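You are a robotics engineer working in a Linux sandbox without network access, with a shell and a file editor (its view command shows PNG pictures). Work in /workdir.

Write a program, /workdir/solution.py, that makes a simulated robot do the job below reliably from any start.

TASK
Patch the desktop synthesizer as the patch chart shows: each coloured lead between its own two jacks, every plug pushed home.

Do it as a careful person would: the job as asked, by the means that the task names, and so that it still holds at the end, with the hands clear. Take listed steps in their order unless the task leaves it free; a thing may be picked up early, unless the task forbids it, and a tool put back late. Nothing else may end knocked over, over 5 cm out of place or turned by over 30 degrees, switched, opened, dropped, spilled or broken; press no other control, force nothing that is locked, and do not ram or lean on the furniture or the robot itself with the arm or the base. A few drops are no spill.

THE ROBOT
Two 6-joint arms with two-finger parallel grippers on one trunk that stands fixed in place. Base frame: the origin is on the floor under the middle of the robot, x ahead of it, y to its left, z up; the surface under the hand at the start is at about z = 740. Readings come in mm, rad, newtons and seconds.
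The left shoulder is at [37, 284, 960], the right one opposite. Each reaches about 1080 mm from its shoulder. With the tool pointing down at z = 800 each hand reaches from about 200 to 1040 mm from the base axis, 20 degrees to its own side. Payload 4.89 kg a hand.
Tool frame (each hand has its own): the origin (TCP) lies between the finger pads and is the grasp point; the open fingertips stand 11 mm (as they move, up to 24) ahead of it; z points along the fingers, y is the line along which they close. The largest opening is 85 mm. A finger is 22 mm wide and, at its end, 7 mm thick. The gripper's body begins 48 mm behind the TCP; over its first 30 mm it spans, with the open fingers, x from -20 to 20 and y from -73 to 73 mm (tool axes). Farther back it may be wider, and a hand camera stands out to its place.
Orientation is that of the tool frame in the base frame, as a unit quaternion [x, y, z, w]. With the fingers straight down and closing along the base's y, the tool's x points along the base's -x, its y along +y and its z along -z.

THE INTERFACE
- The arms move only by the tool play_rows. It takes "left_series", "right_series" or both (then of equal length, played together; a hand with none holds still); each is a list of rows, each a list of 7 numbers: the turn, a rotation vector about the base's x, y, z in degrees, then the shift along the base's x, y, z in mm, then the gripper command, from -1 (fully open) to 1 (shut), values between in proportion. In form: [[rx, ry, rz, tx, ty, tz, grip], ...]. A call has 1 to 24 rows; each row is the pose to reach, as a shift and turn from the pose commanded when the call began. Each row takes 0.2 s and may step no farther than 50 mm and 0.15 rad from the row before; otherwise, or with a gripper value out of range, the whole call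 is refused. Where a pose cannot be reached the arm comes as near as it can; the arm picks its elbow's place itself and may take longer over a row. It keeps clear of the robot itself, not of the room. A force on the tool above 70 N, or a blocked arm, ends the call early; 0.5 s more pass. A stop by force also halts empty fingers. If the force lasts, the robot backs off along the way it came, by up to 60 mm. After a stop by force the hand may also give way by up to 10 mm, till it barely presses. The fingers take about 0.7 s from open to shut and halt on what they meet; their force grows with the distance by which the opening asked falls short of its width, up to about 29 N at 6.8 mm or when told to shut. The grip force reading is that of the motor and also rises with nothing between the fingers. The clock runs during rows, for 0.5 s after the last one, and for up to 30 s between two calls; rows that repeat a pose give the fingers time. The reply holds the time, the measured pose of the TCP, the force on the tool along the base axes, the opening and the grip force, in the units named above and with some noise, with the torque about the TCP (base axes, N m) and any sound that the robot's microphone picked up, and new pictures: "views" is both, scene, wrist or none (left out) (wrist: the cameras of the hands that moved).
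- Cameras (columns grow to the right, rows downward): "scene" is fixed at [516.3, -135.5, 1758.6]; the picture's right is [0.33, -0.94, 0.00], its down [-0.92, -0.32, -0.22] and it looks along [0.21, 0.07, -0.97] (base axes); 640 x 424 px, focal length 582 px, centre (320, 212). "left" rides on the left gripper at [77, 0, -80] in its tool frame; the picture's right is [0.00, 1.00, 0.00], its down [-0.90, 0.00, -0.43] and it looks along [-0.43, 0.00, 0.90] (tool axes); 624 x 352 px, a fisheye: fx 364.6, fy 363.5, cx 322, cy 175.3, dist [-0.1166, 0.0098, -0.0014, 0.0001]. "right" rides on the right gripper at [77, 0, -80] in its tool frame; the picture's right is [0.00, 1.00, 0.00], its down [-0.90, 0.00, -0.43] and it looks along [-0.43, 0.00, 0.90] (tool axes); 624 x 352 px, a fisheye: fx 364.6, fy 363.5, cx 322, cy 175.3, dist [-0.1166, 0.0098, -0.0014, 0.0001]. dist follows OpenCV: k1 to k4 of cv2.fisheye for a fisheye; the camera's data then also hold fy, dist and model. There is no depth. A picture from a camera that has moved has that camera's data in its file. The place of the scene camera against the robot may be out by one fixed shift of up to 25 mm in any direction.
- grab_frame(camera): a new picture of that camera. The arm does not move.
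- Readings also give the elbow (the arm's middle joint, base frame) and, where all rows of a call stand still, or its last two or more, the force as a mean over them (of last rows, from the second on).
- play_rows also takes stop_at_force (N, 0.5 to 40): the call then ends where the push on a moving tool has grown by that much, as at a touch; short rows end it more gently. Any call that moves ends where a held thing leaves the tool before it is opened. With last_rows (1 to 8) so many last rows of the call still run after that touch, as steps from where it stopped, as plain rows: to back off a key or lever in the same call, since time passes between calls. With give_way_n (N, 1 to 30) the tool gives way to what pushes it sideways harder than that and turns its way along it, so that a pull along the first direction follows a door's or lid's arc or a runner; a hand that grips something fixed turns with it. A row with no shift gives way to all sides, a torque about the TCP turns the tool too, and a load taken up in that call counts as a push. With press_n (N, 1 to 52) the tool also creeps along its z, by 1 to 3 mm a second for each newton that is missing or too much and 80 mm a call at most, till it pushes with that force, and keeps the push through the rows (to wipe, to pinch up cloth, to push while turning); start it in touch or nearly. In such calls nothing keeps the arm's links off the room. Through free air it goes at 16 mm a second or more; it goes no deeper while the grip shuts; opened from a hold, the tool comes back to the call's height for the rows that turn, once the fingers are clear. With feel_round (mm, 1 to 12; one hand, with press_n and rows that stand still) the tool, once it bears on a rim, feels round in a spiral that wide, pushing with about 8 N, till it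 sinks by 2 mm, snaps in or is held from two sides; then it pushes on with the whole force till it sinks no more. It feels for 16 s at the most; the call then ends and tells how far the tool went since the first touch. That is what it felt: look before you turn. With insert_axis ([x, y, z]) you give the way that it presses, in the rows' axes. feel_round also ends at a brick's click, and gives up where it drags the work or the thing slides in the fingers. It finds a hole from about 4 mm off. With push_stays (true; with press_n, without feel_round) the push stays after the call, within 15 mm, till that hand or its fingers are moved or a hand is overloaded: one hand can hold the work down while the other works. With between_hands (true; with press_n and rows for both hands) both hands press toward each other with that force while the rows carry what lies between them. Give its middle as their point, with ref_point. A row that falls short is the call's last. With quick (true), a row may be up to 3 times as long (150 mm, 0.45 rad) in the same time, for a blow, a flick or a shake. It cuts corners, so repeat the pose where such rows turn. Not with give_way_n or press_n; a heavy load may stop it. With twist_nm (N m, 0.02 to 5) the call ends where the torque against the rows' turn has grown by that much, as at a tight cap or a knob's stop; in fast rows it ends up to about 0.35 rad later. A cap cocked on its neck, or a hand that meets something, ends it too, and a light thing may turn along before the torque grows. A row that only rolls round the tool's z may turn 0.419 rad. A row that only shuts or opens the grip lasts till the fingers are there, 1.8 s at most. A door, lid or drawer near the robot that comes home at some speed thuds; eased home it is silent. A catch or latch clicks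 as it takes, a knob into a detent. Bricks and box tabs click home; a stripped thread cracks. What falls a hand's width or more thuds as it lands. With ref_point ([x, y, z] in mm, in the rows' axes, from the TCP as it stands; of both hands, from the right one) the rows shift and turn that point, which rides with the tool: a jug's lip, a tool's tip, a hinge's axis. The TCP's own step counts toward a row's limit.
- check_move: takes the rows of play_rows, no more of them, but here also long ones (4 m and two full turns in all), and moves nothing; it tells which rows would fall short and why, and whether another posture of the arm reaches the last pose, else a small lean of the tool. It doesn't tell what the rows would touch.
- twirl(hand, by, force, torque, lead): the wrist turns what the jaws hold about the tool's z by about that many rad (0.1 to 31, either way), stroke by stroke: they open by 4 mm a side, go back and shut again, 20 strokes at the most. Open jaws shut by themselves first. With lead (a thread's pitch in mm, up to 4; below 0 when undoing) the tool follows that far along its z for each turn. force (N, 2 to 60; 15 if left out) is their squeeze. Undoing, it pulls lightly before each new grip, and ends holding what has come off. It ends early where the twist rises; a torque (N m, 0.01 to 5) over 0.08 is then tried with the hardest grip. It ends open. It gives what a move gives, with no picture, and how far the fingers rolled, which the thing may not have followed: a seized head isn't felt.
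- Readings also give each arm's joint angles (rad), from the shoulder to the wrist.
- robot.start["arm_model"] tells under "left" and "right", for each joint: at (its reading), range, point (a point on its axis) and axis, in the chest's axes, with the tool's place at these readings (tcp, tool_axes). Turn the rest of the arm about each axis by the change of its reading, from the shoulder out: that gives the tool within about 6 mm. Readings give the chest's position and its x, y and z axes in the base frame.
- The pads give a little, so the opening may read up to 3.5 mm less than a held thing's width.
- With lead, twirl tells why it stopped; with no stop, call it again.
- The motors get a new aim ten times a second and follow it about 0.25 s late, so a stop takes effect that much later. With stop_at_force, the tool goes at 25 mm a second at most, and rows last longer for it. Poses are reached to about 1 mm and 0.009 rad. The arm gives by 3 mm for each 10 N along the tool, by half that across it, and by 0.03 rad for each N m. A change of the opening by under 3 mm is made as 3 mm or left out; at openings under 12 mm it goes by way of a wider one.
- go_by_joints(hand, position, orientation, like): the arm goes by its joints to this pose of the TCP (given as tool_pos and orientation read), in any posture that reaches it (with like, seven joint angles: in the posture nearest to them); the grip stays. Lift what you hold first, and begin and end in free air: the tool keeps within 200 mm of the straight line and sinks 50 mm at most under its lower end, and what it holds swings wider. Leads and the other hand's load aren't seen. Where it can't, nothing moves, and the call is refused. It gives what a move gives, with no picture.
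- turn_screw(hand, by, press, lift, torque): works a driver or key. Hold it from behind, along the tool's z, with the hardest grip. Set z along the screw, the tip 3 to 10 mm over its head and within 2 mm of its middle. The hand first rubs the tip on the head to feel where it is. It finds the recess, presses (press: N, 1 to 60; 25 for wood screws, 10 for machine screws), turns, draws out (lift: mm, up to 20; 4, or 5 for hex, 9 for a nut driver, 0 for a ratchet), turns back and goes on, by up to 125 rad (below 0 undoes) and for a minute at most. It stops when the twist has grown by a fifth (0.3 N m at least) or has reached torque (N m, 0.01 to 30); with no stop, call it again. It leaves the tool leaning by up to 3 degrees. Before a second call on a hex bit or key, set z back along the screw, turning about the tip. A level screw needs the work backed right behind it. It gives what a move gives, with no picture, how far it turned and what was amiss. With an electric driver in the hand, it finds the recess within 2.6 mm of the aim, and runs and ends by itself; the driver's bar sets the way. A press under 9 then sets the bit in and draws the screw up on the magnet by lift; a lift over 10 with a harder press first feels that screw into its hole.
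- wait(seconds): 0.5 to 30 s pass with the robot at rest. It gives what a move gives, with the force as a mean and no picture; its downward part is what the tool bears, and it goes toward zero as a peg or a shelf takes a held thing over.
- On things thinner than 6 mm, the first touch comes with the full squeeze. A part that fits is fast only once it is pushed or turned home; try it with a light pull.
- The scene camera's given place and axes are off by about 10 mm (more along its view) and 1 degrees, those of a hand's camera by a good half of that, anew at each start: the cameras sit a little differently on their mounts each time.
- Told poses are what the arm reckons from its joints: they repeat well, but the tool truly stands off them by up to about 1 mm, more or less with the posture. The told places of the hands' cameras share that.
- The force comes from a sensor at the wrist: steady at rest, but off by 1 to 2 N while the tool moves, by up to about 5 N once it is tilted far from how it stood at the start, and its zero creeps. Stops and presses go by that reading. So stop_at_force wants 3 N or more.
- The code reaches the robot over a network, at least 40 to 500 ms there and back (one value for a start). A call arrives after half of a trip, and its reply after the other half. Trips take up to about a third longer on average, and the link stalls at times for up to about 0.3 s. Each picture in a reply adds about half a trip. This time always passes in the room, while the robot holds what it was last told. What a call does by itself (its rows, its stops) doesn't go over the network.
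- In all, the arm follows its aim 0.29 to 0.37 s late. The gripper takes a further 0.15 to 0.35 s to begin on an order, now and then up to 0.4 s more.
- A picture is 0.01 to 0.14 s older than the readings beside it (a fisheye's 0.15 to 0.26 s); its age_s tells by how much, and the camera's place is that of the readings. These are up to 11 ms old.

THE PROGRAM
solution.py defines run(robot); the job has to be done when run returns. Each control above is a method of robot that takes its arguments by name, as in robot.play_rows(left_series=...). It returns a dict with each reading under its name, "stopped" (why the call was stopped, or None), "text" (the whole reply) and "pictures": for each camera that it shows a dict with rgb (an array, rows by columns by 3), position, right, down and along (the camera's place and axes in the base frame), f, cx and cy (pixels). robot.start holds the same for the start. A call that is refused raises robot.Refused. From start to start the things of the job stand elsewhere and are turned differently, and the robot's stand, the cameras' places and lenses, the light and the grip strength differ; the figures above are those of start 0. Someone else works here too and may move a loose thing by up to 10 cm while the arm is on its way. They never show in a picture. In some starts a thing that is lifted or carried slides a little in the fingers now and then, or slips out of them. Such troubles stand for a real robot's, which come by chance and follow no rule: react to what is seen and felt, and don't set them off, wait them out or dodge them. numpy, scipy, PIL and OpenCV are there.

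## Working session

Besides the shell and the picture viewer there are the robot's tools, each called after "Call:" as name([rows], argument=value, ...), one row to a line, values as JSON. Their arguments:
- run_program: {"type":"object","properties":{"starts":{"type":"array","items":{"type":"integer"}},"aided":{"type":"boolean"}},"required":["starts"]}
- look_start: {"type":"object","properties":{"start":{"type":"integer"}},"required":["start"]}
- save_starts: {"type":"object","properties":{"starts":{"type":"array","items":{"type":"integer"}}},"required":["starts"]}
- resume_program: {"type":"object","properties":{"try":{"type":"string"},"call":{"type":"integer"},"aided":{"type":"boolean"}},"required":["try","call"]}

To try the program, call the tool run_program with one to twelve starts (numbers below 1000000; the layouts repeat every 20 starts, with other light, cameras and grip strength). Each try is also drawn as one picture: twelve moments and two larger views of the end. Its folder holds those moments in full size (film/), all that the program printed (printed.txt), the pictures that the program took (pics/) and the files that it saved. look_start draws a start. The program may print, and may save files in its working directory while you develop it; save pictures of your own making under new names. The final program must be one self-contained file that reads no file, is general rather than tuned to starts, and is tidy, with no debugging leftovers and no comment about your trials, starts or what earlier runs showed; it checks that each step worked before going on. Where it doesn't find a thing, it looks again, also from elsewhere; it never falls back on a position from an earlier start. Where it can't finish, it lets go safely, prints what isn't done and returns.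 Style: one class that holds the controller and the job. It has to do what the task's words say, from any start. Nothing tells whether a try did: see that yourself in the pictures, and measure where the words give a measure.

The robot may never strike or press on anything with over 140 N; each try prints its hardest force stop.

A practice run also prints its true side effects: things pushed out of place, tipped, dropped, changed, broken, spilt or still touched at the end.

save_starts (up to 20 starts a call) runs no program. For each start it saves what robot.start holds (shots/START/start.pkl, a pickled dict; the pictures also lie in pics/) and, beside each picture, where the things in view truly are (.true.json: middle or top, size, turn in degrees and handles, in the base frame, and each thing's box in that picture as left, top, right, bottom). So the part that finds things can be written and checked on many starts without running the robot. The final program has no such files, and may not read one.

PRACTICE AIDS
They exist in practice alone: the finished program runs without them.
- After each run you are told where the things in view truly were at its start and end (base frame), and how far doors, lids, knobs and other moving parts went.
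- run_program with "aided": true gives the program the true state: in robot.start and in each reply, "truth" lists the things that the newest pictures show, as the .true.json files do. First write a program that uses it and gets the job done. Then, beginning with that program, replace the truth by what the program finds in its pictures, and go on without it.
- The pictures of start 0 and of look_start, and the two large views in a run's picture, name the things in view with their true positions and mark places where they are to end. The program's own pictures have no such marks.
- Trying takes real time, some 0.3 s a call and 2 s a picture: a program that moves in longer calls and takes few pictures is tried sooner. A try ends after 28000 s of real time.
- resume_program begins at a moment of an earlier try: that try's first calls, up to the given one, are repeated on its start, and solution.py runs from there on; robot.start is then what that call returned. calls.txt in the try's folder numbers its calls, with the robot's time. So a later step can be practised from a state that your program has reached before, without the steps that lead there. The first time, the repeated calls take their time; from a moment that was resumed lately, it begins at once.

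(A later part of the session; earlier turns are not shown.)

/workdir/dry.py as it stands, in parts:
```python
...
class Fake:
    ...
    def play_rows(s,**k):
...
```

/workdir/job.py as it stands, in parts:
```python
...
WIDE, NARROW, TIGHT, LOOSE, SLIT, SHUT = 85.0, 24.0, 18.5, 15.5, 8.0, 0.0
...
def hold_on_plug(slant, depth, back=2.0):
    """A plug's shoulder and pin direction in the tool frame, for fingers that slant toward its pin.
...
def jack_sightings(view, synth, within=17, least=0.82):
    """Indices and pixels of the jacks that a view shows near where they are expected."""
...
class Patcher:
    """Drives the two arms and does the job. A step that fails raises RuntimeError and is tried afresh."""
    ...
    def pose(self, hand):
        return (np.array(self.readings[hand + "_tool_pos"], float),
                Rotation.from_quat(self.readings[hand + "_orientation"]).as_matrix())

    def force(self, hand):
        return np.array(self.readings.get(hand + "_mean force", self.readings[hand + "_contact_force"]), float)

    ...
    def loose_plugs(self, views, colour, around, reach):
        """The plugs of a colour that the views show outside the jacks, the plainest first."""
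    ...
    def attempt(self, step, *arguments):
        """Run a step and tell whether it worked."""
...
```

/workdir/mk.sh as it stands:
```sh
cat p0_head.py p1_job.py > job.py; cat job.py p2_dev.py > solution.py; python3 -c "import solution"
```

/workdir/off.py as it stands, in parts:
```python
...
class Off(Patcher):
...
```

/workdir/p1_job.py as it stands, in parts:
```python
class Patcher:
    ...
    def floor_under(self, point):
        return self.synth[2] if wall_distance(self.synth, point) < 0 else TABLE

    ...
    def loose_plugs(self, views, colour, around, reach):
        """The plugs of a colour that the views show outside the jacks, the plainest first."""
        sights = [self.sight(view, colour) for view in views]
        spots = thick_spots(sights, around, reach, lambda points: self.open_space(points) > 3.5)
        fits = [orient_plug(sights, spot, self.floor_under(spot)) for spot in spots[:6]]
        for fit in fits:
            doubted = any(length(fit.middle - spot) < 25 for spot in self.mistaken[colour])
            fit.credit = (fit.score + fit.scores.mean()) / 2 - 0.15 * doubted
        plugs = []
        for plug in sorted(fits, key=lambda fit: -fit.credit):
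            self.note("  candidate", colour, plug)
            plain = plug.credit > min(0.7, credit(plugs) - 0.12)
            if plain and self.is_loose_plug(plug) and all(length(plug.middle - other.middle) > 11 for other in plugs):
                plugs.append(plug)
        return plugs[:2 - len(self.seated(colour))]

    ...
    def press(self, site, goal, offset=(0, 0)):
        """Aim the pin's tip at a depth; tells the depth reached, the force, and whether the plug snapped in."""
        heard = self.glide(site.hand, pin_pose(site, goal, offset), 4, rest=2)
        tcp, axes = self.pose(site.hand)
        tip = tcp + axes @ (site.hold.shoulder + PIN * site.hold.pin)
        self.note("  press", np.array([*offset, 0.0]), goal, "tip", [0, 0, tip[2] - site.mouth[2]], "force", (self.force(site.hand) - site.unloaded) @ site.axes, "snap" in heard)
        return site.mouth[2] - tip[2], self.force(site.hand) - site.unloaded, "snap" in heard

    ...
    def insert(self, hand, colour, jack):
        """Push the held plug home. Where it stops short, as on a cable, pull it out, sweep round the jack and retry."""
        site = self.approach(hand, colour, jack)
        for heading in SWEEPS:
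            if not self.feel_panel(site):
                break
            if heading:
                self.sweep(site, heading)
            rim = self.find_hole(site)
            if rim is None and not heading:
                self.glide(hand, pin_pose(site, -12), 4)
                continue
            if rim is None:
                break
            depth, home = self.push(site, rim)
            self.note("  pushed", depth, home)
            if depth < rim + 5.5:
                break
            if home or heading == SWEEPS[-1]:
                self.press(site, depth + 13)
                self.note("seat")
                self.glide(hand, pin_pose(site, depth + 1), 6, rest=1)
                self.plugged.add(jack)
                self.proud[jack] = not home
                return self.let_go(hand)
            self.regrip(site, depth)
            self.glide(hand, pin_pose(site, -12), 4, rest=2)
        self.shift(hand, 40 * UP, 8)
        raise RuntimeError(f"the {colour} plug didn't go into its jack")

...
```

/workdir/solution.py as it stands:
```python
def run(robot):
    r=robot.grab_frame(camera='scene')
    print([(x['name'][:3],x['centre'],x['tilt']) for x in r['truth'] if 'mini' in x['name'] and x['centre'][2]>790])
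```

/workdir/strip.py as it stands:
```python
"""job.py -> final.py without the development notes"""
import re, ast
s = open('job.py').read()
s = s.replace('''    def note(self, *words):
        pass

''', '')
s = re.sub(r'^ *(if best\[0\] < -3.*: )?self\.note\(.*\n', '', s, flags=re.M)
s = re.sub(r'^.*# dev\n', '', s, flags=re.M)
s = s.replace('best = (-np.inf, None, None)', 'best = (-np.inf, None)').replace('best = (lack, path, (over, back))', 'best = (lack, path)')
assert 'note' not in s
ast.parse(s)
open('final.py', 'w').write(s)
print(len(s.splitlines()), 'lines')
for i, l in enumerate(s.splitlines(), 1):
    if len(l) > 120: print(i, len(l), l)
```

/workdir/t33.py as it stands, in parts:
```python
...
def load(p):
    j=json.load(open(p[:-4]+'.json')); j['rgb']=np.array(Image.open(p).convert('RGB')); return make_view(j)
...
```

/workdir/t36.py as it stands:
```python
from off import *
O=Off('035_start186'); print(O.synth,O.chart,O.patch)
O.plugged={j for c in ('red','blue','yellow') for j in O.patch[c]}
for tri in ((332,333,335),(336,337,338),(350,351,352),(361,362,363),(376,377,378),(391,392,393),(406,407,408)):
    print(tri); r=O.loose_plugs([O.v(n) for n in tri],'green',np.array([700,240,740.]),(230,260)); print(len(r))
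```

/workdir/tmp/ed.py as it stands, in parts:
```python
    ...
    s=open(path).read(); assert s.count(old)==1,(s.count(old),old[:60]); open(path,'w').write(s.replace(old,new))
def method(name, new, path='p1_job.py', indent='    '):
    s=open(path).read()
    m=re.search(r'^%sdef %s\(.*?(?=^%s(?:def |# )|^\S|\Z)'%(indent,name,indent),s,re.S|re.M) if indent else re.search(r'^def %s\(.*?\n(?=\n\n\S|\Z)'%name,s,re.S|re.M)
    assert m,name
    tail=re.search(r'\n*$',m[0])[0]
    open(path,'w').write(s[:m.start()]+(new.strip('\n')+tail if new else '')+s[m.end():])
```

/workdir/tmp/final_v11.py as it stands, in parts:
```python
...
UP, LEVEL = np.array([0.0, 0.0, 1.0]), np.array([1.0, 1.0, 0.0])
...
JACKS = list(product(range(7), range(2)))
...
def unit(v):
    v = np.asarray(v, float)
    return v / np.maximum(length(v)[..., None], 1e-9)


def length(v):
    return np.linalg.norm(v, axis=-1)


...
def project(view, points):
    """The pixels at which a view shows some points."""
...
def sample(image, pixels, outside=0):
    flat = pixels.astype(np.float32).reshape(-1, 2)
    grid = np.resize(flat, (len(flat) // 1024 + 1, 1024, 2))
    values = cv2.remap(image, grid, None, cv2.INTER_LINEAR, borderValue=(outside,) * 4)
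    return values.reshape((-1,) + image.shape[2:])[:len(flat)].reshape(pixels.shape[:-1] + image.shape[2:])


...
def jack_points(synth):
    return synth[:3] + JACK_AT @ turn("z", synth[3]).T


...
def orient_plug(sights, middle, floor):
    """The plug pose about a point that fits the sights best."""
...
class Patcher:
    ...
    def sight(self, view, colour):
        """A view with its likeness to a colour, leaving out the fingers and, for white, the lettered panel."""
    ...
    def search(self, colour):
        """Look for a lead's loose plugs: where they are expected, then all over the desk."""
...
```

```bash
cd /workdir && cp tmp/final_v11.py solution.py; cat > t37.py <<'EOF'
from off import *
O=Off('035_start186',False)
def height(views,colour,jack):
    m=jack_points(O.synth)[jack]
    S=[O.sight(v,colour) for v in views]
    # the body's top edge and the boot tell the height
    zs=np.arange(-3,3.01,0.05); out=[]
    for v,like in S:
        prof=[]
        ray=unit((m-v.pos)*LEVEL); side=np.cross(UP,ray)
        z=np.arange(18,36,0.05)
        t=np.arange(-9,9.01,0.1)
        P=m+z[:,None,None]*UP+t[:,None]*side
        w=np.nan_to_num(sample(like,project(v,P),np.nan)).sum(1)*0.1
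        body=np.median(w[:40]); boot=np.median(w[-40:])
        k=np.argmax(w<(body+boot)/2)
        el=np.arctan2(v.pos[2]-m[2]-24,length((v.pos-m)*LEVEL))
        out.append(z[k]-4*np.tan(el))
    return np.array(out)
O.run='037_start186'
V=[O.v(n,150) for n in (661,662,663)]
for c,j in (('red',0),('red',2),('yellow',3),('blue',1)): print(c,JACKS[j],height(V,c,j))
EOF
python3 t37.py
```

```text
red (0, 0) [27.42 25.32 26.87]
red (1, 0) [29.48 27.62 28.78]
yellow (1, 1) [27.02 25.57 27.87]
blue (0, 1) [26.41 25.64 26.11]
```

```bash
cd /workdir && cat > t38.py <<'EOF'
from off import *
O=Off('035_start186',False)
def strip(v,jack):
    idx,pix=jack_sightings(v,O.synth,6,0.75)
    m=jack_points(O.synth)[jack]
    ray=unit(m+12*UP-v.pos); side=unit(np.cross(UP,ray))
    z=np.arange(40,-10,-0.125); t=np.arange(-12,12,0.125)
    im=sample(v.rgb,project(v,m+z[:,None,None]*UP-t[:,None]*side))[...,::-1].copy()
    for h in (0,24,34): im[int((40-h)*8),:25]=(0,255,255)
    return im
rows=[]
O.run='037_start186'
rows.append(np.hstack([strip(O.v(n,150),j) for n in (661,662,663) for j in (0,2,3)]))
O.run='035_start186'
rows.append(np.hstack([strip(O.v(n,150),j) for n,j in ((91,2),(109,2),(142,0),(142,2),(170,0),(170,2),(217,0),(217,2),(306,2))]))
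cv2.imwrite('tmp/a.png',np.vstack(rows))
EOF
python3 t38.py
```

```text
(no output)
```

View /workdir/tmp/a.png

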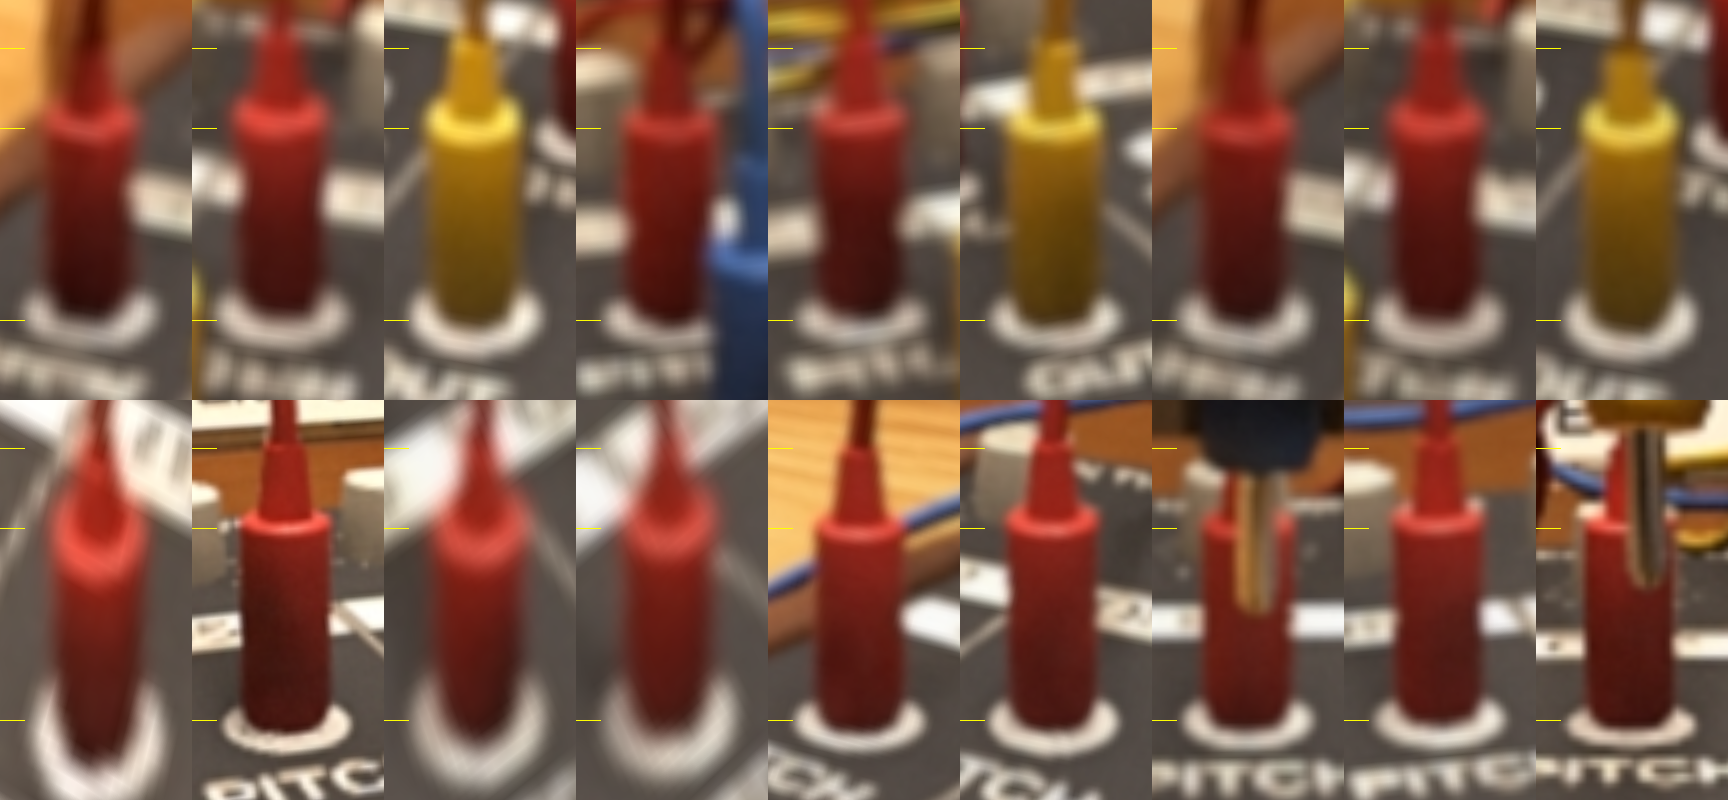

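```bash
cd /workdir && cat > solution.py <<'EOF'
def run(robot):
    print(robot.start['right_tool_pos'],robot.start['right_contact_force'])
    r=robot.grab_frame(camera='scene')
    print([(x['name'][:9],x['centre'],x['tilt']) for x in r['truth'] if 'red' in x['name']])
EOF
```

```text
(no output)
```

Call:
resume_program(try="035_start186", call=76, aided=true)

```text
start 186: the program crashed; ended at 262 s after 1 calls; force stops 0; side effects: synth red lead a is still touched; picture: runs/039_start186/film.png
truly, at the start (base frame, mm): red synth lead middle [823.0, -274.0, 742.0]; red mini plug middle [707.0, -253.0, 746.0], turned 91.0 degrees; red mini plug middle [708.0, -293.0, 746.0], turned 91.0 degrees; blue synth lead middle [827.0, 200.0, 745.0]; blue mini plug middle [741.0, 279.0, 746.0], turned 62.0 degrees; blue mini plug middle [715.0, 247.0, 746.0], turned 58.0 degrees; yellow synth lead middle [723.0, -367.0, 742.0]; yellow mini plug middle [626.0, -297.0, 746.0], turned 64.0 degrees; yellow mini plug middle [608.0, -333.0, 746.0], turned 64.0 degrees; green synth lead middle [816.0, 160.0, 745.0]; green mini plug middle [698.0, 187.0, 746.0], turned 80.0 degrees; green mini plug middle [699.0, 151.0, 746.0], turned 80.0 degrees; white synth lead middle [712.0, 293.0, 742.0]; white mini plug middle [617.0, 306.0, 746.0], turned 58.0 degrees; white mini plug middle [596.0, 272.0, 746.0], turned 58.0 degrees; valve middle [611.0, 470.0, 791.0], turned -90.0 degrees
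truly, at the end (base frame, mm): red synth lead middle [798.0, -25.0, 823.0]; red mini plug middle [706.0, -105.0, 826.0], turned 121.0 degrees; red mini plug middle [730.0, 45.0, 800.0], turned 80.0 degrees; blue synth lead middle [827.0, 200.0, 745.0]; blue mini plug middle [741.0, 279.0, 746.0], turned 62.0 degrees; blue mini plug middle [715.0, 247.0, 746.0], turned 58.0 degrees; yellow synth lead middle [723.0, -367.0, 742.0]; yellow mini plug middle [626.0, -297.0, 746.0], turned 64.0 degrees; yellow mini plug middle [608.0, -333.0, 746.0], turned 64.0 degrees; green synth lead middle [816.0, 160.0, 745.0]; green mini plug middle [698.0, 187.0, 746.0], turned 80.0 degrees; green mini plug middle [699.0, 151.0, 746.0], turned 80.0 degrees; white synth lead middle [712.0, 293.0, 742.0]; white mini plug middle [617.0, 306.0, 746.0], turned 58.0 degrees; white mini plug middle [596.0, 272.0, 746.0], turned 58.0 degrees; desktop synthesizer middle [738.0, -40.0, 772.0], turned -93.0 degrees
[718.7, -97.4, 847.6] [1.5, -0.7, -1.1]
Traceback (most recent call last):
  File "solution.py", line 4, in run
    print([(x['name'][:9],x['centre'],x['tilt']) for x in r['truth'] if 'red' in x['name']])
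                                      ~^^^^^^^^
KeyError: 'tilt'
```

Call:
resume_program(try="035_start186", call=78, aided=true)

```text
start 186: the program crashed; ended at 274 s after 1 calls; force stops 0; side effects: synth red lead a is still touched; picture: runs/040_start186/film.png
truly, at the start (base frame, mm): red synth lead middle [823.0, -274.0, 742.0]; red mini plug middle [707.0, -253.0, 746.0], turned 91.0 degrees; red mini plug middle [708.0, -293.0, 746.0], turned 91.0 degrees; blue synth lead middle [827.0, 200.0, 745.0]; blue mini plug middle [741.0, 279.0, 746.0], turned 62.0 degrees; blue mini plug middle [715.0, 247.0, 746.0], turned 58.0 degrees; yellow synth lead middle [723.0, -367.0, 742.0]; yellow mini plug middle [626.0, -297.0, 746.0], turned 64.0 degrees; yellow mini plug middle [608.0, -333.0, 746.0], turned 64.0 degrees; green synth lead middle [816.0, 160.0, 745.0]; green mini plug middle [698.0, 187.0, 746.0], turned 80.0 degrees; green mini plug middle [699.0, 151.0, 746.0], turned 80.0 degrees; white synth lead middle [712.0, 293.0, 742.0]; white mini plug middle [617.0, 306.0, 746.0], turned 58.0 degrees; white mini plug middle [596.0, 272.0, 746.0], turned 58.0 degrees; valve middle [611.0, 470.0, 791.0], turned -90.0 degrees
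truly, at the end (base frame, mm): red synth lead middle [778.0, 55.0, 960.0]; red mini plug middle [772.0, 48.0, 1048.0], turned 45.0 degrees; red mini plug middle [730.0, 45.0, 800.0], turned 80.0 degrees; blue synth lead middle [827.0, 200.0, 745.0]; blue mini plug middle [741.0, 279.0, 746.0], turned 62.0 degrees; blue mini plug middle [715.0, 247.0, 746.0], turned 58.0 degrees; yellow synth lead middle [723.0, -367.0, 742.0]; yellow mini plug middle [626.0, -297.0, 746.0], turned 64.0 degrees; yellow mini plug middle [608.0, -333.0, 746.0], turned 64.0 degrees; green synth lead middle [816.0, 160.0, 745.0]; green mini plug middle [698.0, 187.0, 746.0], turned 80.0 degrees; green mini plug middle [699.0, 151.0, 746.0], turned 80.0 degrees; white synth lead middle [712.0, 293.0, 742.0]; white mini plug middle [617.0, 306.0, 746.0], turned 58.0 degrees; white mini plug middle [596.0, 272.0, 746.0], turned 58.0 degrees; brass thumb nut middle [626.0, 647.0, 905.0], turned -90.0 degrees
[753.9, 36.8, 1063.2] [0.0, -2.0, 2.5]
Traceback (most recent call last):
  File "solution.py", line 4, in run
    print([(x['name'][:9],x['centre'],x['tilt']) for x in r['truth'] if 'red' in x['name']])
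                                      ~^^^^^^^^
KeyError: 'tilt'
```

```bash
cd /workdir && cp tmp/final_v11.py solution.py; for f in runs/026_*/notes.txt; do grep -A4 "\] swing" $f | grep "route\|insert" | sed 's/\[[0-9|v]*\]//' | tr '\n' ' ' | sed 's/insert/\n insert/g' ; echo; done | grep insert | awk '{print $2,$3,$4,$8,$9,$10}' | sort | uniq -c | sort -rn | head -40; sed -n 30,80p dry.py
```

```text
     13 yellow (1, 1) 0.00 (1, 0)
     12 red (0, 0) 0.00 (0, 0)
      6 green (5, 0) 0.00 (1, 0)
      3 blue (0, 1) 0.00 (1, 0)
      1 white (5, 1) 0.00 (1, 0)
        if w[0]=='place': s.log.append('place%s@%d r%.1f c%.0f'%(((w[1]-s.synth[:3])@turn('z',s.synth[3]))[:2].round().astype(int),w[2],w[6],w[8]))
        if w[0]=='swing': s.log.append('swing%d'%length(w[1]))
        if w[0]=='insert': s.log.append('%s y%d'%(w[2],w[4]-s.synth[3]))
        if w[0] in('draw','free from foot'): s.log.append(w[0])
        if w[0]=='grasp': s.log.append('%s%d%s'%(w[1].hand[0],w[1].slant,'' if w[1].direct else 'MOVE'))
    def view(s,hand,d): return None
    def survey(s):
        s.synth=s.locate_synth(); s.chart=np.array([round((s.synth[0]+145)/50)*50+3,round(s.synth[1]/50)*50,0.]); s.first_place=s.synth[:3]
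        s.patch=dict(red=[0,2],blue=[1,6],yellow=[3,8],green=[9,10],white=[7,11]); s.lying=dict(s.true)
    def search(s,c):
        s.log.append('\n   '+c); s.overview(np.mean([p.middle for p in s.lying[c]],0)); s.desk_views=[None]; s.side=SIDE[s.nearer_hand(s.lying[c][0].middle)]
        for p in s.lying[c]: p.score=.9
        return s.lying[c]
    def examine(s,hand,c,plug):
        above=unit(UP+[-.3,0,0]); across=unit(np.cross(plug.pin,above))
        for side in(-1,1): s.look(hand,plug.middle,190,above+.8*side*across+.3*UP)
        return plug,[]
    def look_at_synth(s,hand): s.look(hand,s.jack_field(),260,[-.25,0,1],s.synth[3])
    def force(s,h):
        hold=s.hold[h]
        if hold is None: return np.zeros(3)
        t,a=s.pose(h); return UP*2*max(s.synth[2]-(t+a@hold.shoulder)[2],0)*(abs((a@hold.pin)[2])>0.99)
    def insert(s,hand,colour,jack):
        site=s.approach(hand,colour,jack); s.glide(hand,pin_pose(site,14),4); s.plugged.add(jack); s.let_go(hand)
    def register(s,v,j): return jack_points(s.synth)[j]
    def move_synth(s,by,end): s.synth=s.synth+[*by,0]
    def inspect(s):
        hand="left" if s.synth[1]>0 else "right"; s.look_at_synth(hand)
        for y in(-.5,0,.5): s.look(hand,s.jack_field(),260,turn('z',s.synth[3])@[-.7,y,.65],s.synth[3])
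    def attempt(s,step,*a):
        step(*a); return True
import job
def run(k):
    d=Dry(k); x0,y0=d.locate_synth()[:2]
    job.open_desk=lambda v,c:None; job.project=lambda v,p,o=project: p if v is None else o(v,p); job.sample=lambda im,p,*a,o=sample: ((p[...,0]>x0-240)&(p[...,0]<x0+100)&((p[...,1]-y0)*d.side>-190))*1. if im is None else o(im,p,*a)
    job.print=lambda *a:None; job.finger_offset=lambda *a:0.
    try: d.work(); r='ok'
    except Exception as e: r='FAIL '+traceback.format_exc()[-500:]
    return '%d %s t=%.0f %s'%(k,r,d.robot.t,' '.join(d.log) if V or r!='ok' else ' '.join(x for x in d.log if any(w in x for w in('route','MOVE','place','foot','swing'))))
V='-v' in sys.argv
if __name__=='__main__':
    from multiprocessing import Pool
    ks=[int(a) for a in sys.argv[1:] if a!='-v'] or range(20)
    with Pool(4,maxtasksperchild=1) as P:
        for r in P.imap(run,ks): print(r)
```

```bash
cd /workdir && cat > solution.py <<'EOF'
import numpy as np
def run(robot):
    z=0
    for goal in (0,-40,-80,-40,-20,0,15,30,45,55,65,75):
        d=goal-z; z=goal
        r=robot.play_rows(right_series=[[0,0,0,0,0,d*min(k/4,1),1] for k in range(1,9)])
        f=r.get('right_mean force',r['right_contact_force'])
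        t=robot.grab_frame(camera='scene')['truth']
        print(goal,f,[(x['centre'][2],x['tilt']) for x in t if 'red mini' in x['name']])
        if abs(f[2])>12: break
EOF
```

```text
(no output)
```

Call:
resume_program(try="035_start186", call=78, aided=true)

```text
start 186: the program ran to its end; ended at 315 s after 24 calls; force stops 0; side effects: synth red lead a is still touched; picture: runs/041_start186/film.png
truly, at the start (base frame, mm): red synth lead middle [823.0, -274.0, 742.0]; red mini plug middle [707.0, -253.0, 746.0], turned 91.0 degrees; red mini plug middle [708.0, -293.0, 746.0], turned 91.0 degrees; blue synth lead middle [827.0, 200.0, 745.0]; blue mini plug middle [741.0, 279.0, 746.0], turned 62.0 degrees; blue mini plug middle [715.0, 247.0, 746.0], turned 58.0 degrees; yellow synth lead middle [723.0, -367.0, 742.0]; yellow mini plug middle [626.0, -297.0, 746.0], turned 64.0 degrees; yellow mini plug middle [608.0, -333.0, 746.0], turned 64.0 degrees; green synth lead middle [816.0, 160.0, 745.0]; green mini plug middle [698.0, 187.0, 746.0], turned 80.0 degrees; green mini plug middle [699.0, 151.0, 746.0], turned 80.0 degrees; white synth lead middle [712.0, 293.0, 742.0]; white mini plug middle [617.0, 306.0, 746.0], turned 58.0 degrees; white mini plug middle [596.0, 272.0, 746.0], turned 58.0 degrees; valve middle [611.0, 470.0, 791.0], turned -90.0 degrees
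truly, at the end (base frame, mm): red synth lead middle [759.0, 50.0, 1000.0]; red mini plug middle [771.0, 48.0, 1123.0], turned 43.0 degrees; red mini plug middle [730.0, 45.0, 800.0], turned 80.0 degrees; blue synth lead middle [827.0, 200.0, 745.0]; blue mini plug middle [741.0, 279.0, 746.0], turned 62.0 degrees; blue mini plug middle [715.0, 247.0, 746.0], turned 58.0 degrees; yellow synth lead middle [723.0, -367.0, 742.0]; yellow mini plug middle [626.0, -297.0, 746.0], turned 64.0 degrees; yellow mini plug middle [608.0, -333.0, 746.0], turned 64.0 degrees; green synth lead middle [816.0, 160.0, 745.0]; green mini plug middle [698.0, 187.0, 746.0], turned 80.0 degrees; green mini plug middle [699.0, 151.0, 746.0], turned 80.0 degrees; white synth lead middle [712.0, 293.0, 742.0]; white mini plug middle [617.0, 306.0, 746.0], turned 58.0 degrees; white mini plug middle [596.0, 272.0, 746.0], turned 58.0 degrees; brass thumb nut middle [626.0, 647.0, 905.0], turned -90.0 degrees
0 [-0.29, -2.45, 2.34] [(1048.0, 3), (800.0, 1)]
-40 [0.54, -1.78, 2.89] [(1008.0, 7), (800.0, 1)]
-80 [0.06, -1.7, 2.88] [(968.0, 7), (800.0, 1)]
-40 [0.03, -2.79, 2.13] [(1008.0, 7), (800.0, 1)]
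-20 [-0.18, -2.2, 1.81] [(1029.0, 7), (800.0, 1)]
0 [0.37, -2.05, 2.54] [(1048.0, 7), (800.0, 1)]
15 [-0.48, -1.88, 2.37] [(1063.0, 7), (800.0, 1)]
30 [0.58, -2.02, 2.51] [(1078.0, 7), (800.0, 1)]
45 [-0.12, -2.1, 1.93] [(1094.0, 7), (800.0, 1)]
55 [0.07, -1.68, 1.73] [(1104.0, 7), (800.0, 1)]
65 [-0.31, -2.82, 0.96] [(1114.0, 7), (800.0, 1)]
75 [-0.81, -1.49, 0.39] [(1124.0, 7), (800.0, 1)]
```

```bash
cd /workdir && cat > solution.py <<'EOF'
def run(robot):
    print(robot.start['right_tool_pos'],robot.start['right_contact_force'])
    r=robot.grab_frame(camera='right')
    print([(x['centre'],x['tilt'],x['foot_top_z']) for x in r['truth'] if 'red mini' in x['name']])
EOF
```

```text
(no output)
```

Call:
resume_program(try="035_start186", call=81, aided=true)

```text
start 186: the program ran to its end; ended at 286 s after 1 calls; force stops 0; side effects: synth red lead a is still touched; picture: runs/042_start186/film.png
truly, at the start (base frame, mm): red synth lead middle [823.0, -274.0, 742.0]; red mini plug middle [707.0, -253.0, 746.0], turned 91.0 degrees; red mini plug middle [708.0, -293.0, 746.0], turned 91.0 degrees; blue synth lead middle [827.0, 200.0, 745.0]; blue mini plug middle [741.0, 279.0, 746.0], turned 62.0 degrees; blue mini plug middle [715.0, 247.0, 746.0], turned 58.0 degrees; yellow synth lead middle [723.0, -367.0, 742.0]; yellow mini plug middle [626.0, -297.0, 746.0], turned 64.0 degrees; yellow mini plug middle [608.0, -333.0, 746.0], turned 64.0 degrees; green synth lead middle [816.0, 160.0, 745.0]; green mini plug middle [698.0, 187.0, 746.0], turned 80.0 degrees; green mini plug middle [699.0, 151.0, 746.0], turned 80.0 degrees; white synth lead middle [712.0, 293.0, 742.0]; white mini plug middle [617.0, 306.0,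 746.0], turned 58.0 degrees; white mini plug middle [596.0, 272.0, 746.0], turned 58.0 degrees; valve middle [611.0, 470.0, 791.0], turned -90.0 degrees
truly, at the end (base frame, mm): red synth lead middle [776.0, 79.0, 894.0]; red mini plug middle [685.0, 88.0, 882.0], turned 9.0 degrees; red mini plug middle [730.0, 45.0, 801.0], turned 81.0 degrees; blue synth lead middle [827.0, 200.0, 745.0]; blue mini plug middle [741.0, 279.0, 746.0], turned 62.0 degrees; blue mini plug middle [715.0, 247.0, 746.0], turned 58.0 degrees; yellow synth lead middle [723.0, -367.0, 742.0]; yellow mini plug middle [626.0, -297.0, 746.0], turned 64.0 degrees; yellow mini plug middle [608.0, -333.0, 746.0], turned 64.0 degrees; green synth lead middle [816.0, 160.0, 745.0]; green mini plug middle [698.0, 187.0, 746.0], turned 80.0 degrees; green mini plug middle [699.0, 151.0, 746.0], turned 80.0 degrees; white synth lead middle [712.0, 293.0, 742.0]; white mini plug middle [617.0, 306.0, 746.0], turned 58.0 degrees; white mini plug middle [596.0, 272.0, 746.0], turned 58.0 degrees; desktop synthesizer middle [738.0, -40.0, 772.0], turned -93.0 degrees
[664.4, 89.7, 899.3] [-0.1, 1.0, 1.9]
[([685.0, 88.0, 882.0], 7, [857.0, 907.0]), ([730.0, 45.0, 801.0], 1, [777.0, 825.0])]
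```

```bash
cd /workdir && cat job.py > solution.py; cat >> solution.py <<'EOF'
import pickle
class P(Patcher):
    def play(s,hand,poses,rest=0,picture=False,rows=24,**o):
        for p in poses:
            Patcher.play(s,hand,[p],**o)
            t=s.robot.grab_frame(camera='scene')['truth']
            print(s.pose(hand)[0].round(),s.force(hand).round(1),[(x['centre'][2],x['tilt']) for x in t if 'red mini' in x['name']][1:])
        if picture: Patcher.play(s,hand,poses[-1:],rest=2,picture=True)
        return ''
def run(robot):
    D=P(robot); vars(D).update(pickle.load(open('/workdir/tmp/state186.pkl','rb')))
    D.plugged={2}; D.anchor=jack_points(D.synth)[2]+34*UP; D.hold['right']=hold_on_plug(50,6.5); D.opening['right']=SHUT
    D.attempt(D.approach,'right','red',0)
EOF
python3 -c "import solution"
```

```text
(no output)
```

Call:
resume_program(try="035_start186", call=78, aided=true)

```text
start 186: the program ran to its end; ended at 308 s after 27 calls; force stops 0; side effects: synth red lead a is still touched; picture: runs/043_start186/film.png
truly, at the start (base frame, mm): red synth lead middle [823.0, -274.0, 742.0]; red mini plug middle [707.0, -253.0, 746.0], turned 91.0 degrees; red mini plug middle [708.0, -293.0, 746.0], turned 91.0 degrees; blue synth lead middle [827.0, 200.0, 745.0]; blue mini plug middle [741.0, 279.0, 746.0], turned 62.0 degrees; blue mini plug middle [715.0, 247.0, 746.0], turned 58.0 degrees; yellow synth lead middle [723.0, -367.0, 742.0]; yellow mini plug middle [626.0, -297.0, 746.0], turned 64.0 degrees; yellow mini plug middle [608.0, -333.0, 746.0], turned 64.0 degrees; green synth lead middle [816.0, 160.0, 745.0]; green mini plug middle [698.0, 187.0, 746.0], turned 80.0 degrees; green mini plug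 middle [699.0, 151.0, 746.0], turned 80.0 degrees; white synth lead middle [712.0, 293.0, 742.0]; white mini plug middle [617.0, 306.0, 746.0], turned 58.0 degrees; white mini plug middle [596.0, 272.0, 746.0], turned 58.0 degrees; valve middle [611.0, 470.0, 791.0], turned -90.0 degrees
truly, at the end (base frame, mm): red synth lead middle [804.0, 62.0, 816.0]; red mini plug middle [732.0, 87.0, 825.0], turned 9.0 degrees; red mini plug middle [730.0, 45.0, 801.0], turned 81.0 degrees; blue synth lead middle [827.0, 200.0, 745.0]; blue mini plug middle [741.0, 279.0, 746.0], turned 62.0 degrees; blue mini plug middle [715.0, 247.0, 746.0], turned 58.0 degrees; yellow synth lead middle [723.0, -367.0, 742.0]; yellow mini plug middle [626.0, -297.0, 746.0], turned 64.0 degrees; yellow mini plug middle [608.0, -333.0, 746.0], turned 64.0 degrees; green synth lead middle [816.0, 160.0, 745.0]; green mini plug middle [698.0, 187.0, 746.0], turned 80.0 degrees; green mini plug middle [699.0, 151.0, 746.0], turned 80.0 degrees; white synth lead middle [712.0, 293.0, 742.0]; white mini plug middle [617.0, 306.0, 746.0], turned 58.0 degrees; white mini plug middle [596.0, 272.0, 746.0], turned 58.0 degrees; desktop synthesizer middle [738.0, -40.0, 772.0], turned -93.0 degrees
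[ 739.   46. 1040.] [ 0.  -1.2  3. ] [(800.0, 1)]
[ 726.   54. 1016.] [ 0.6 -0.9  2.3] [(800.0, 1)]
[712.  63. 990.] [ 0.6 -1.1  1.4] [(800.0, 1)]
[697.  72. 967.] [-0.3 -0.2  1.2] [(801.0, 1)]
[683.  81. 942.] [ 0.  -0.3  1.8] [(801.0, 1)]
[668.  90. 918.] [0.3 0.8 0.8] [(801.0, 1)]
[678.  90. 906.] [-0.7  0.7  0.3] [(801.0, 1)]
[686.  89. 896.] [-0.2  1.   1.3] [(801.0, 1)]
[695.  89. 885.] [-0.3  1.1  1.4] [(801.0, 0)]
[704.  88. 874.] [0.5 0.3 0.6] [(801.0, 0)]
[714.  88. 863.] [-0.4  0.3  1.1] [(801.0, 0)]
[714.  88. 855.] [0.  0.7 0.8] [(801.0, 0)]
[715.  88. 846.] [0.3 0.6 1.3] [(801.0, 0)]
```

```bash
cd /workdir && cp tmp/final_v11.py solution.py; python3 - <<'EOF'
import glob,re,numpy as np
R=[]
for f in sorted(glob.glob('runs/02[4-9]_*/notes.txt')+glob.glob('runs/03*/notes.txt')):
    L=open(f).read().split('\n')
    for i,l in enumerate(L):
        m=re.search(r'pushed (\S+) True',l)
        if m and 'press' in L[i+1]:
            n=re.search(r'tip \[(.*?)\] force \[(.*?)\]',L[i+1]); p=re.search(r'tip \[(.*?)\] force \[(.*?)\]',L[i-1])
            if n and p: R.append((float(m[1]),-float(n[1].split()[2]),float(n[2].split()[2]),float(p[2].split()[2])))
R=np.array(R); d=R[:,1]-R[:,0]
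print(len(R)); print('depth at snap',np.percentile(R[:,0],[0,5,50,95,100]).round(2)); print('extra',np.percentile(d,[0,5,25,50,75,95,100]).round(2)); print('force',np.percentile(R[:,2],[0,5,50,95,100]).round(1)); print('force before',np.percentile(R[:,3],[0,5,50,95,100]).round(1))
EOF
grep -B12 -A3 "pushed" runs/033_start86/notes.txt | cut -c1-150 | head -40
```

```text
245
depth at snap [13.32 13.73 14.01 14.74 15.56]
extra [-0.08 -0.03  0.05  0.15  1.77  3.08  4.21]
force [17.4 18.5 21.7 24.8 27.9]
force before [ 9.1 10.1 11.7 15.5 21.5]
[99|1092|v54]   press [0.  4.5 0. ] 4 tip [0.   0.   0.26] force [-1.21  0.66  6.45] False
[100|1093|v54]   felt [ 0.09 -0.26]
[102|1096|v54]   press [0. 0. 0.] 7 tip [ 0.    0.   -3.61] force [1.67 1.36 5.49] False
[103|1098|v54]   press [0. 0. 0.] 7.50 tip [ 0.  0. -4.] force [0.07 0.82 6.  ] False
[104|1099|v54]   press [0. 0. 0.] 11.00 tip [ 0.    0.   -7.51] force [1.35 0.7  6.75] False
[105|1100|v54]   press [0. 0. 0.] 11.00 tip [ 0.    0.   -7.65] force [-0.11  0.36  7.47] False
[106|1102|v54]   press [0. 0. 0.] 14.50 tip [ 0.    0.   -8.57] force [-1.28  1.   11.1 ] False
[107|1103|v54]   press [0. 0. 0.] 14.50 tip [ 0.    0.   -8.57] force [-1.27  1.09 11.28] False
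[108|1105|v54]   press [0. 0. 0.] 14.50 tip [ 0.    0.   -8.57] force [ 0.11 -0.94 10.41] False
[109|1106|v54]   press [0. 0. 0.] 20.50 tip [  0.     0.   -13.82] force [ 0.55 -1.4  12.02] True
[110|1106|v54]   seat z 800.00 tilt 0
[111|1108|v54]   press [0. 0. 0.] 20.50 tip [  0.     0.   -13.82] force [ 0.5  -1.36 12.  ] False
[111|1108|v54]   pushed 13.82 True
[112|1110|v54]   press [0. 0. 0.] 26.82 tip [  0.    0.  -13.9] force [-1.06  0.09 21.61] False
[113|1110|v54]   seat z 800.00 tilt 0
[118|1125|v54] ==== advance green
--
[144|1206|v61]   press [0.  4.5 0. ] 4 tip [0.   0.   0.54] force [0.09 0.57 6.67] False
[145|1208|v61]   felt [-0.64 -0.54]
[147|1211|v61]   press [0. 0. 0.] 7 tip [ 0.    0.   -1.05] force [-1.6   2.33  9.98] False
[150|1215|v61]   press [-1.4  0.   0. ] 8.05 tip [ 0.    0.   -4.62] force [-0.51  0.54  5.45] False
[151|1216|v61]   press [0. 0. 0.] 8.55 tip [ 0.   0.  -4.8] force [-0.36  0.44  5.83] False
[152|1218|v61]   press [0. 0. 0.] 12.05 tip [ 0.    0.   -7.96] force [0.53 0.29 7.38] False
[153|1219|v61]   press [0. 0. 0.] 15.55 tip [ 0.    0.   -8.82] force [-0.5   1.5  11.46] False
[154|1220|v61]   press [0. 0. 0.] 15.55 tip [ 0.    0.   -8.82] force [-0.45  1.44 11.53] False
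[155|1222|v61]   press [0. 0. 0.] 15.55 tip [ 0.    0.   -8.86] force [ 1.84 -1.84 10.95] False
[156|1224|v61]   press [0. 0. 0.] 21.55 tip [  0.     0.   -14.07] force [-0.28  1.27 11.66] True
[157|1224|v61]   seat z 800.00 tilt 2
[158|1225|v61]   press [0. 0. 0.] 21.55 tip [  0.     0.   -14.07] force [-0.27  1.4  11.28] False
[158|1225|v61]   pushed 14.07 True
[159|1227|v61]   press [0. 0. 0.] 27.07 tip [  0.     0.   -14.22] force [-1.28  3.79 20.27] False
[160|1227|v61]   seat z 800.00 tilt 1
[168|1253|v62] relocated [737.66 -39.28 789.25  -2.53] [737.41 -38.65 789.25  -2.73] 6
```

```bash
cd /workdir && cat tmp/ed.py; cat t17.py; python3 - <<'EOF'
s=open('p1_job.py').read()
a="""                self.press(site, depth + 13)
"""
assert s.count(a)==1
s=s.replace(a,"""                depth = self.press(site, depth + 13)[0]
""")
a="""        fits = [orient_plug(sights, spot, self.floor_under(spot)) for spot in spots[:6]]
"""
assert s.count(a)==1
s=s.replace(a,a+"""        # Two plugs that lie side by side are at first taken for one thick one.
        halves = [fit.middle + by * unit(np.cross(UP, fit.pin)) for fit in fits if 0.52 < fit.score < 0.66
                  for by in (-6, 6)]
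        fits += [orient_plug(sights, spot, self.floor_under(spot)) for spot in halves[:4]]
""")
open('p1_job.py','w').write(s)
EOF
sh mk.sh; cp tmp/final_v11.py solution.py; python3 t36.py
```

```text
import re
def sub(path, old, new):
    s=open(path).read(); assert s.count(old)==1,(s.count(old),old[:60]); open(path,'w').write(s.replace(old,new))
def method(name, new, path='p1_job.py', indent='    '):
    s=open(path).read()
    m=re.search(r'^%sdef %s\(.*?(?=^%s(?:def |# )|^\S|\Z)'%(indent,name,indent),s,re.S|re.M) if indent else re.search(r'^def %s\(.*?\n(?=\n\n\S|\Z)'%name,s,re.S|re.M)
    assert m,name
    tail=re.search(r'\n*$',m[0])[0]
    open(path,'w').write(s[:m.start()]+(new.strip('\n')+tail if new else '')+s[m.end():])
from t15 import *
import time
for s in (0,2,7,15,17,5,8,3):
    run=f'015_start{s}'; notes=open(f'runs/{run}/notes.txt').read()
    n=int(re.search(r'\|v(\d+)\] surveyed',notes)[1]); p,v=fake(run,n); t=time.time(); out=[]
    T=[x for k in range(n-5,n+1) for x in load(run,k).truth if 'plug' in x['name']]
    for hand,k in (('right',n-5),('left',n-2)):
        views=[load(run,i) for i in range(k,k+3)]
        for c in COLOURS:
            for g in p.loose_plugs(views,c,p.beside_synth(hand),(230,260)):
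                e=min(length(np.array(x['centre'])-(g.shoulder-10*g.pin)) for x in T if x['name'].startswith(c))
                out.append('%s%s %.2f/%.0f%s'%(c[0],hand[0].upper(),g.credit,e,'' if g.pin[0]<0 else 'FLIP'))
    print(s,' '.join(out),round(time.time()-t))
[738.11 -39.48 789.63  -2.77] [902.59 -49.32  -0.18] {'red': [0, 2], 'blue': [1, 6], 'yellow': [3, 8], 'green': [9, 10], 'white': [7, 11]}
(332, 333, 335)
  candidate green mid [761.7 219.9 745.9] head 211 el 0.0 sc 0.67 [0.66 0.65 0.65]
  candidate green mid [758.7 233.4 745.9] head 216 el 0.0 sc 0.64 [0.63 0.6  0.64]
  candidate green mid [759.  223.9 745.9] head 242 el 0.0 sc 0.58 [0.57 0.58 0.56]
2
(336, 337, 338)
  candidate green mid [761.7 219.5 745.9] head 211 el 0.0 sc 0.65 [0.64 0.67 0.62]
  candidate green mid [759.  233.2 745.9] head 215 el 0.0 sc 0.62 [0.61 0.65 0.58]
  candidate green mid [759.3 223.5 745.9] head 242 el 0.0 sc 0.59 [0.59 0.57 0.58]
2
(350, 351, 352)
  candidate green mid [762.1 220.3 745.9] head 211 el 0.0 sc 0.65 [0.59 0.64 0.69]
  candidate green mid [759.5 233.8 745.9] head 216 el 0.0 sc 0.63 [0.61 0.62 0.63]
  candidate green mid [759.  225.  745.9] head 245 el 0.0 sc 0.59 [0.58 0.58 0.57]
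2
(361, 362, 363)
  candidate green mid [759.1 218.5 749.8] head 211 el 31.4 sc 0.63 [0.6  0.   0.62]
  candidate green mid [758.5 233.7 747.7] head 215 el 30.2 sc 0.63 [0.57 0.   0.64]
  candidate green mid [749.9 220.4 757.8] head 240 el 17.4 sc 0.60 [0.57 0.   0.59]
2
(376, 377, 378)
  candidate green mid [757.1 218.  749.6] head 210 el 34.9 sc 0.64 [0.6  0.   0.64]
  candidate green mid [758.1 234.  748.4] head 215 el 25.5 sc 0.63 [0.56 0.   0.65]
  candidate green mid [750.2 221.1 757.4] head 240 el 17.2 sc 0.59 [0.57 0.   0.59]
2
(391, 392, 393)
  candidate green mid [758.  233.5 749. ] head 215 el 27.8 sc 0.63 [0.56 0.   0.65]
  candidate green mid [759.2 218.7 750.5] head 211 el 31.5 sc 0.63 [0.6  0.   0.62]
  candidate green mid [751.1 221.4 756.7] head 241 el 15.9 sc 0.60 [0.58 0.   0.59]
2
(406, 407, 408)
  candidate green mid [759.4 218.4 750. ] head 210 el 21.0 sc 0.66 [0.61 0.   0.67]
  candidate green mid [757.7 232.7 750.2] head 216 el 21.1 sc 0.64 [0.58 0.   0.66]
  candidate green mid [751.2 221.  756.4] head 240 el 16.8 sc 0.59 [0.58 0.   0.59]
2
```

```bash
cd /workdir && cat > t39.py <<'EOF'
import glob,re,pickle,sys,importlib.util,numpy as np
from multiprocessing import Pool
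import job
from job import *
spec=importlib.util.spec_from_file_location('old','tmp/final_v11.py'); old=importlib.util.module_from_spec(spec); spec.loader.exec_module(old)
start=pickle.load(open('shots/0/start.pkl','rb'))
def one(d):
    out=[]; n=0
    for l in open(d+'/notes.txt'):
        m=re.match(r'\[\d+\|\d+\|v(\d+)\] ==== advance (\w+)',l)
        if not m: continue
        k=int(m[1]); c=m[2]
        try: V=[pickle.load(open(d+'/views/%03d.pkl'%i,'rb')) for i in (k+1,k+2,k+3)]
        except FileNotFoundError: continue
        T=[np.array(x['centre']) for v in V for x in v.truth if x['name']==c+' mini plug']
        if not T: continue
        res=[]
        for M in (old,job):
            P=M.Patcher(SimpleNamespace(start=start)); P.synth=V[0].synth; P.chart=V[0].chart; P.plugged=V[0].plugged
            P.patch=dict(red=[0,2],blue=[1,6],yellow=[3,8],green=[9,10],white=[7,11])
            at=V[0].pos+330*V[0].axes[:,2]
            res.append([(round(g.credit,2),round(min(length(t-(g.shoulder-10*g.pin)) for t in T))) for g in P.loose_plugs(V,c,at,(230,260))])
        n+=1
        if res[0]!=res[1]: out.append((d[5:],k,c,res))
    return n,out
if __name__=='__main__':
    D=[d for d in sorted(glob.glob('runs/02[456]_*')) if glob.glob(d+'/views/*.pkl')]
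    with Pool(4) as P:
        tot=0
        for n,out in P.imap(one,D):
            tot+=n
            for o in out: print(*o,flush=True)
        print('searches',tot)
EOF
OMP_NUM_THREADS=1 timeout 560 python3 t39.py 2>&1 | sed 's/np.float64//g' | tail -50
```

```text
026_start86 59 green [[], [((0.65), 3), ((0.64), 1)]]
026_start86 92 green [[], [((0.65), 2), ((0.64), 0)]]
026_start86 105 green [[], [((0.65), 2), ((0.64), 0)]]
026_start86 120 green [[], [((0.65), 2), ((0.64), 0)]]
026_start86 162 green [[], [((0.68), 1), ((0.68), 1)]]
026_start86 201 green [[], [((0.68), 1), ((0.67), 1)]]
```

```bash
cd /workdir && sed -i "s#D=\[d for d in sorted(glob.glob('runs/02\[456\]_\*')) if#D=[d for d in sorted(glob.glob('runs/02[456]_*')) if d>'runs/026_start86' and#" t39.py && OMP_NUM_THREADS=1 timeout 560 python3 t39.py 2>&1 | sed 's/np.float64//g' | tail -30; python3 strip.py; diff tmp/final_v11.py final.py
```

```text
searches 93
1633 lines
887a888,891
>         # Two plugs that lie side by side are at first taken for one thick one.
>         halves = [fit.middle + by * unit(np.cross(UP, fit.pin)) for fit in fits if 0.52 < fit.score < 0.66
>                   for by in (-6, 6)]
>         fits += [orient_plug(sights, spot, self.floor_under(spot)) for spot in halves[:4]]
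1453c1457
<                 self.press(site, depth + 13)
---
>                 depth = self.press(site, depth + 13)[0]
```

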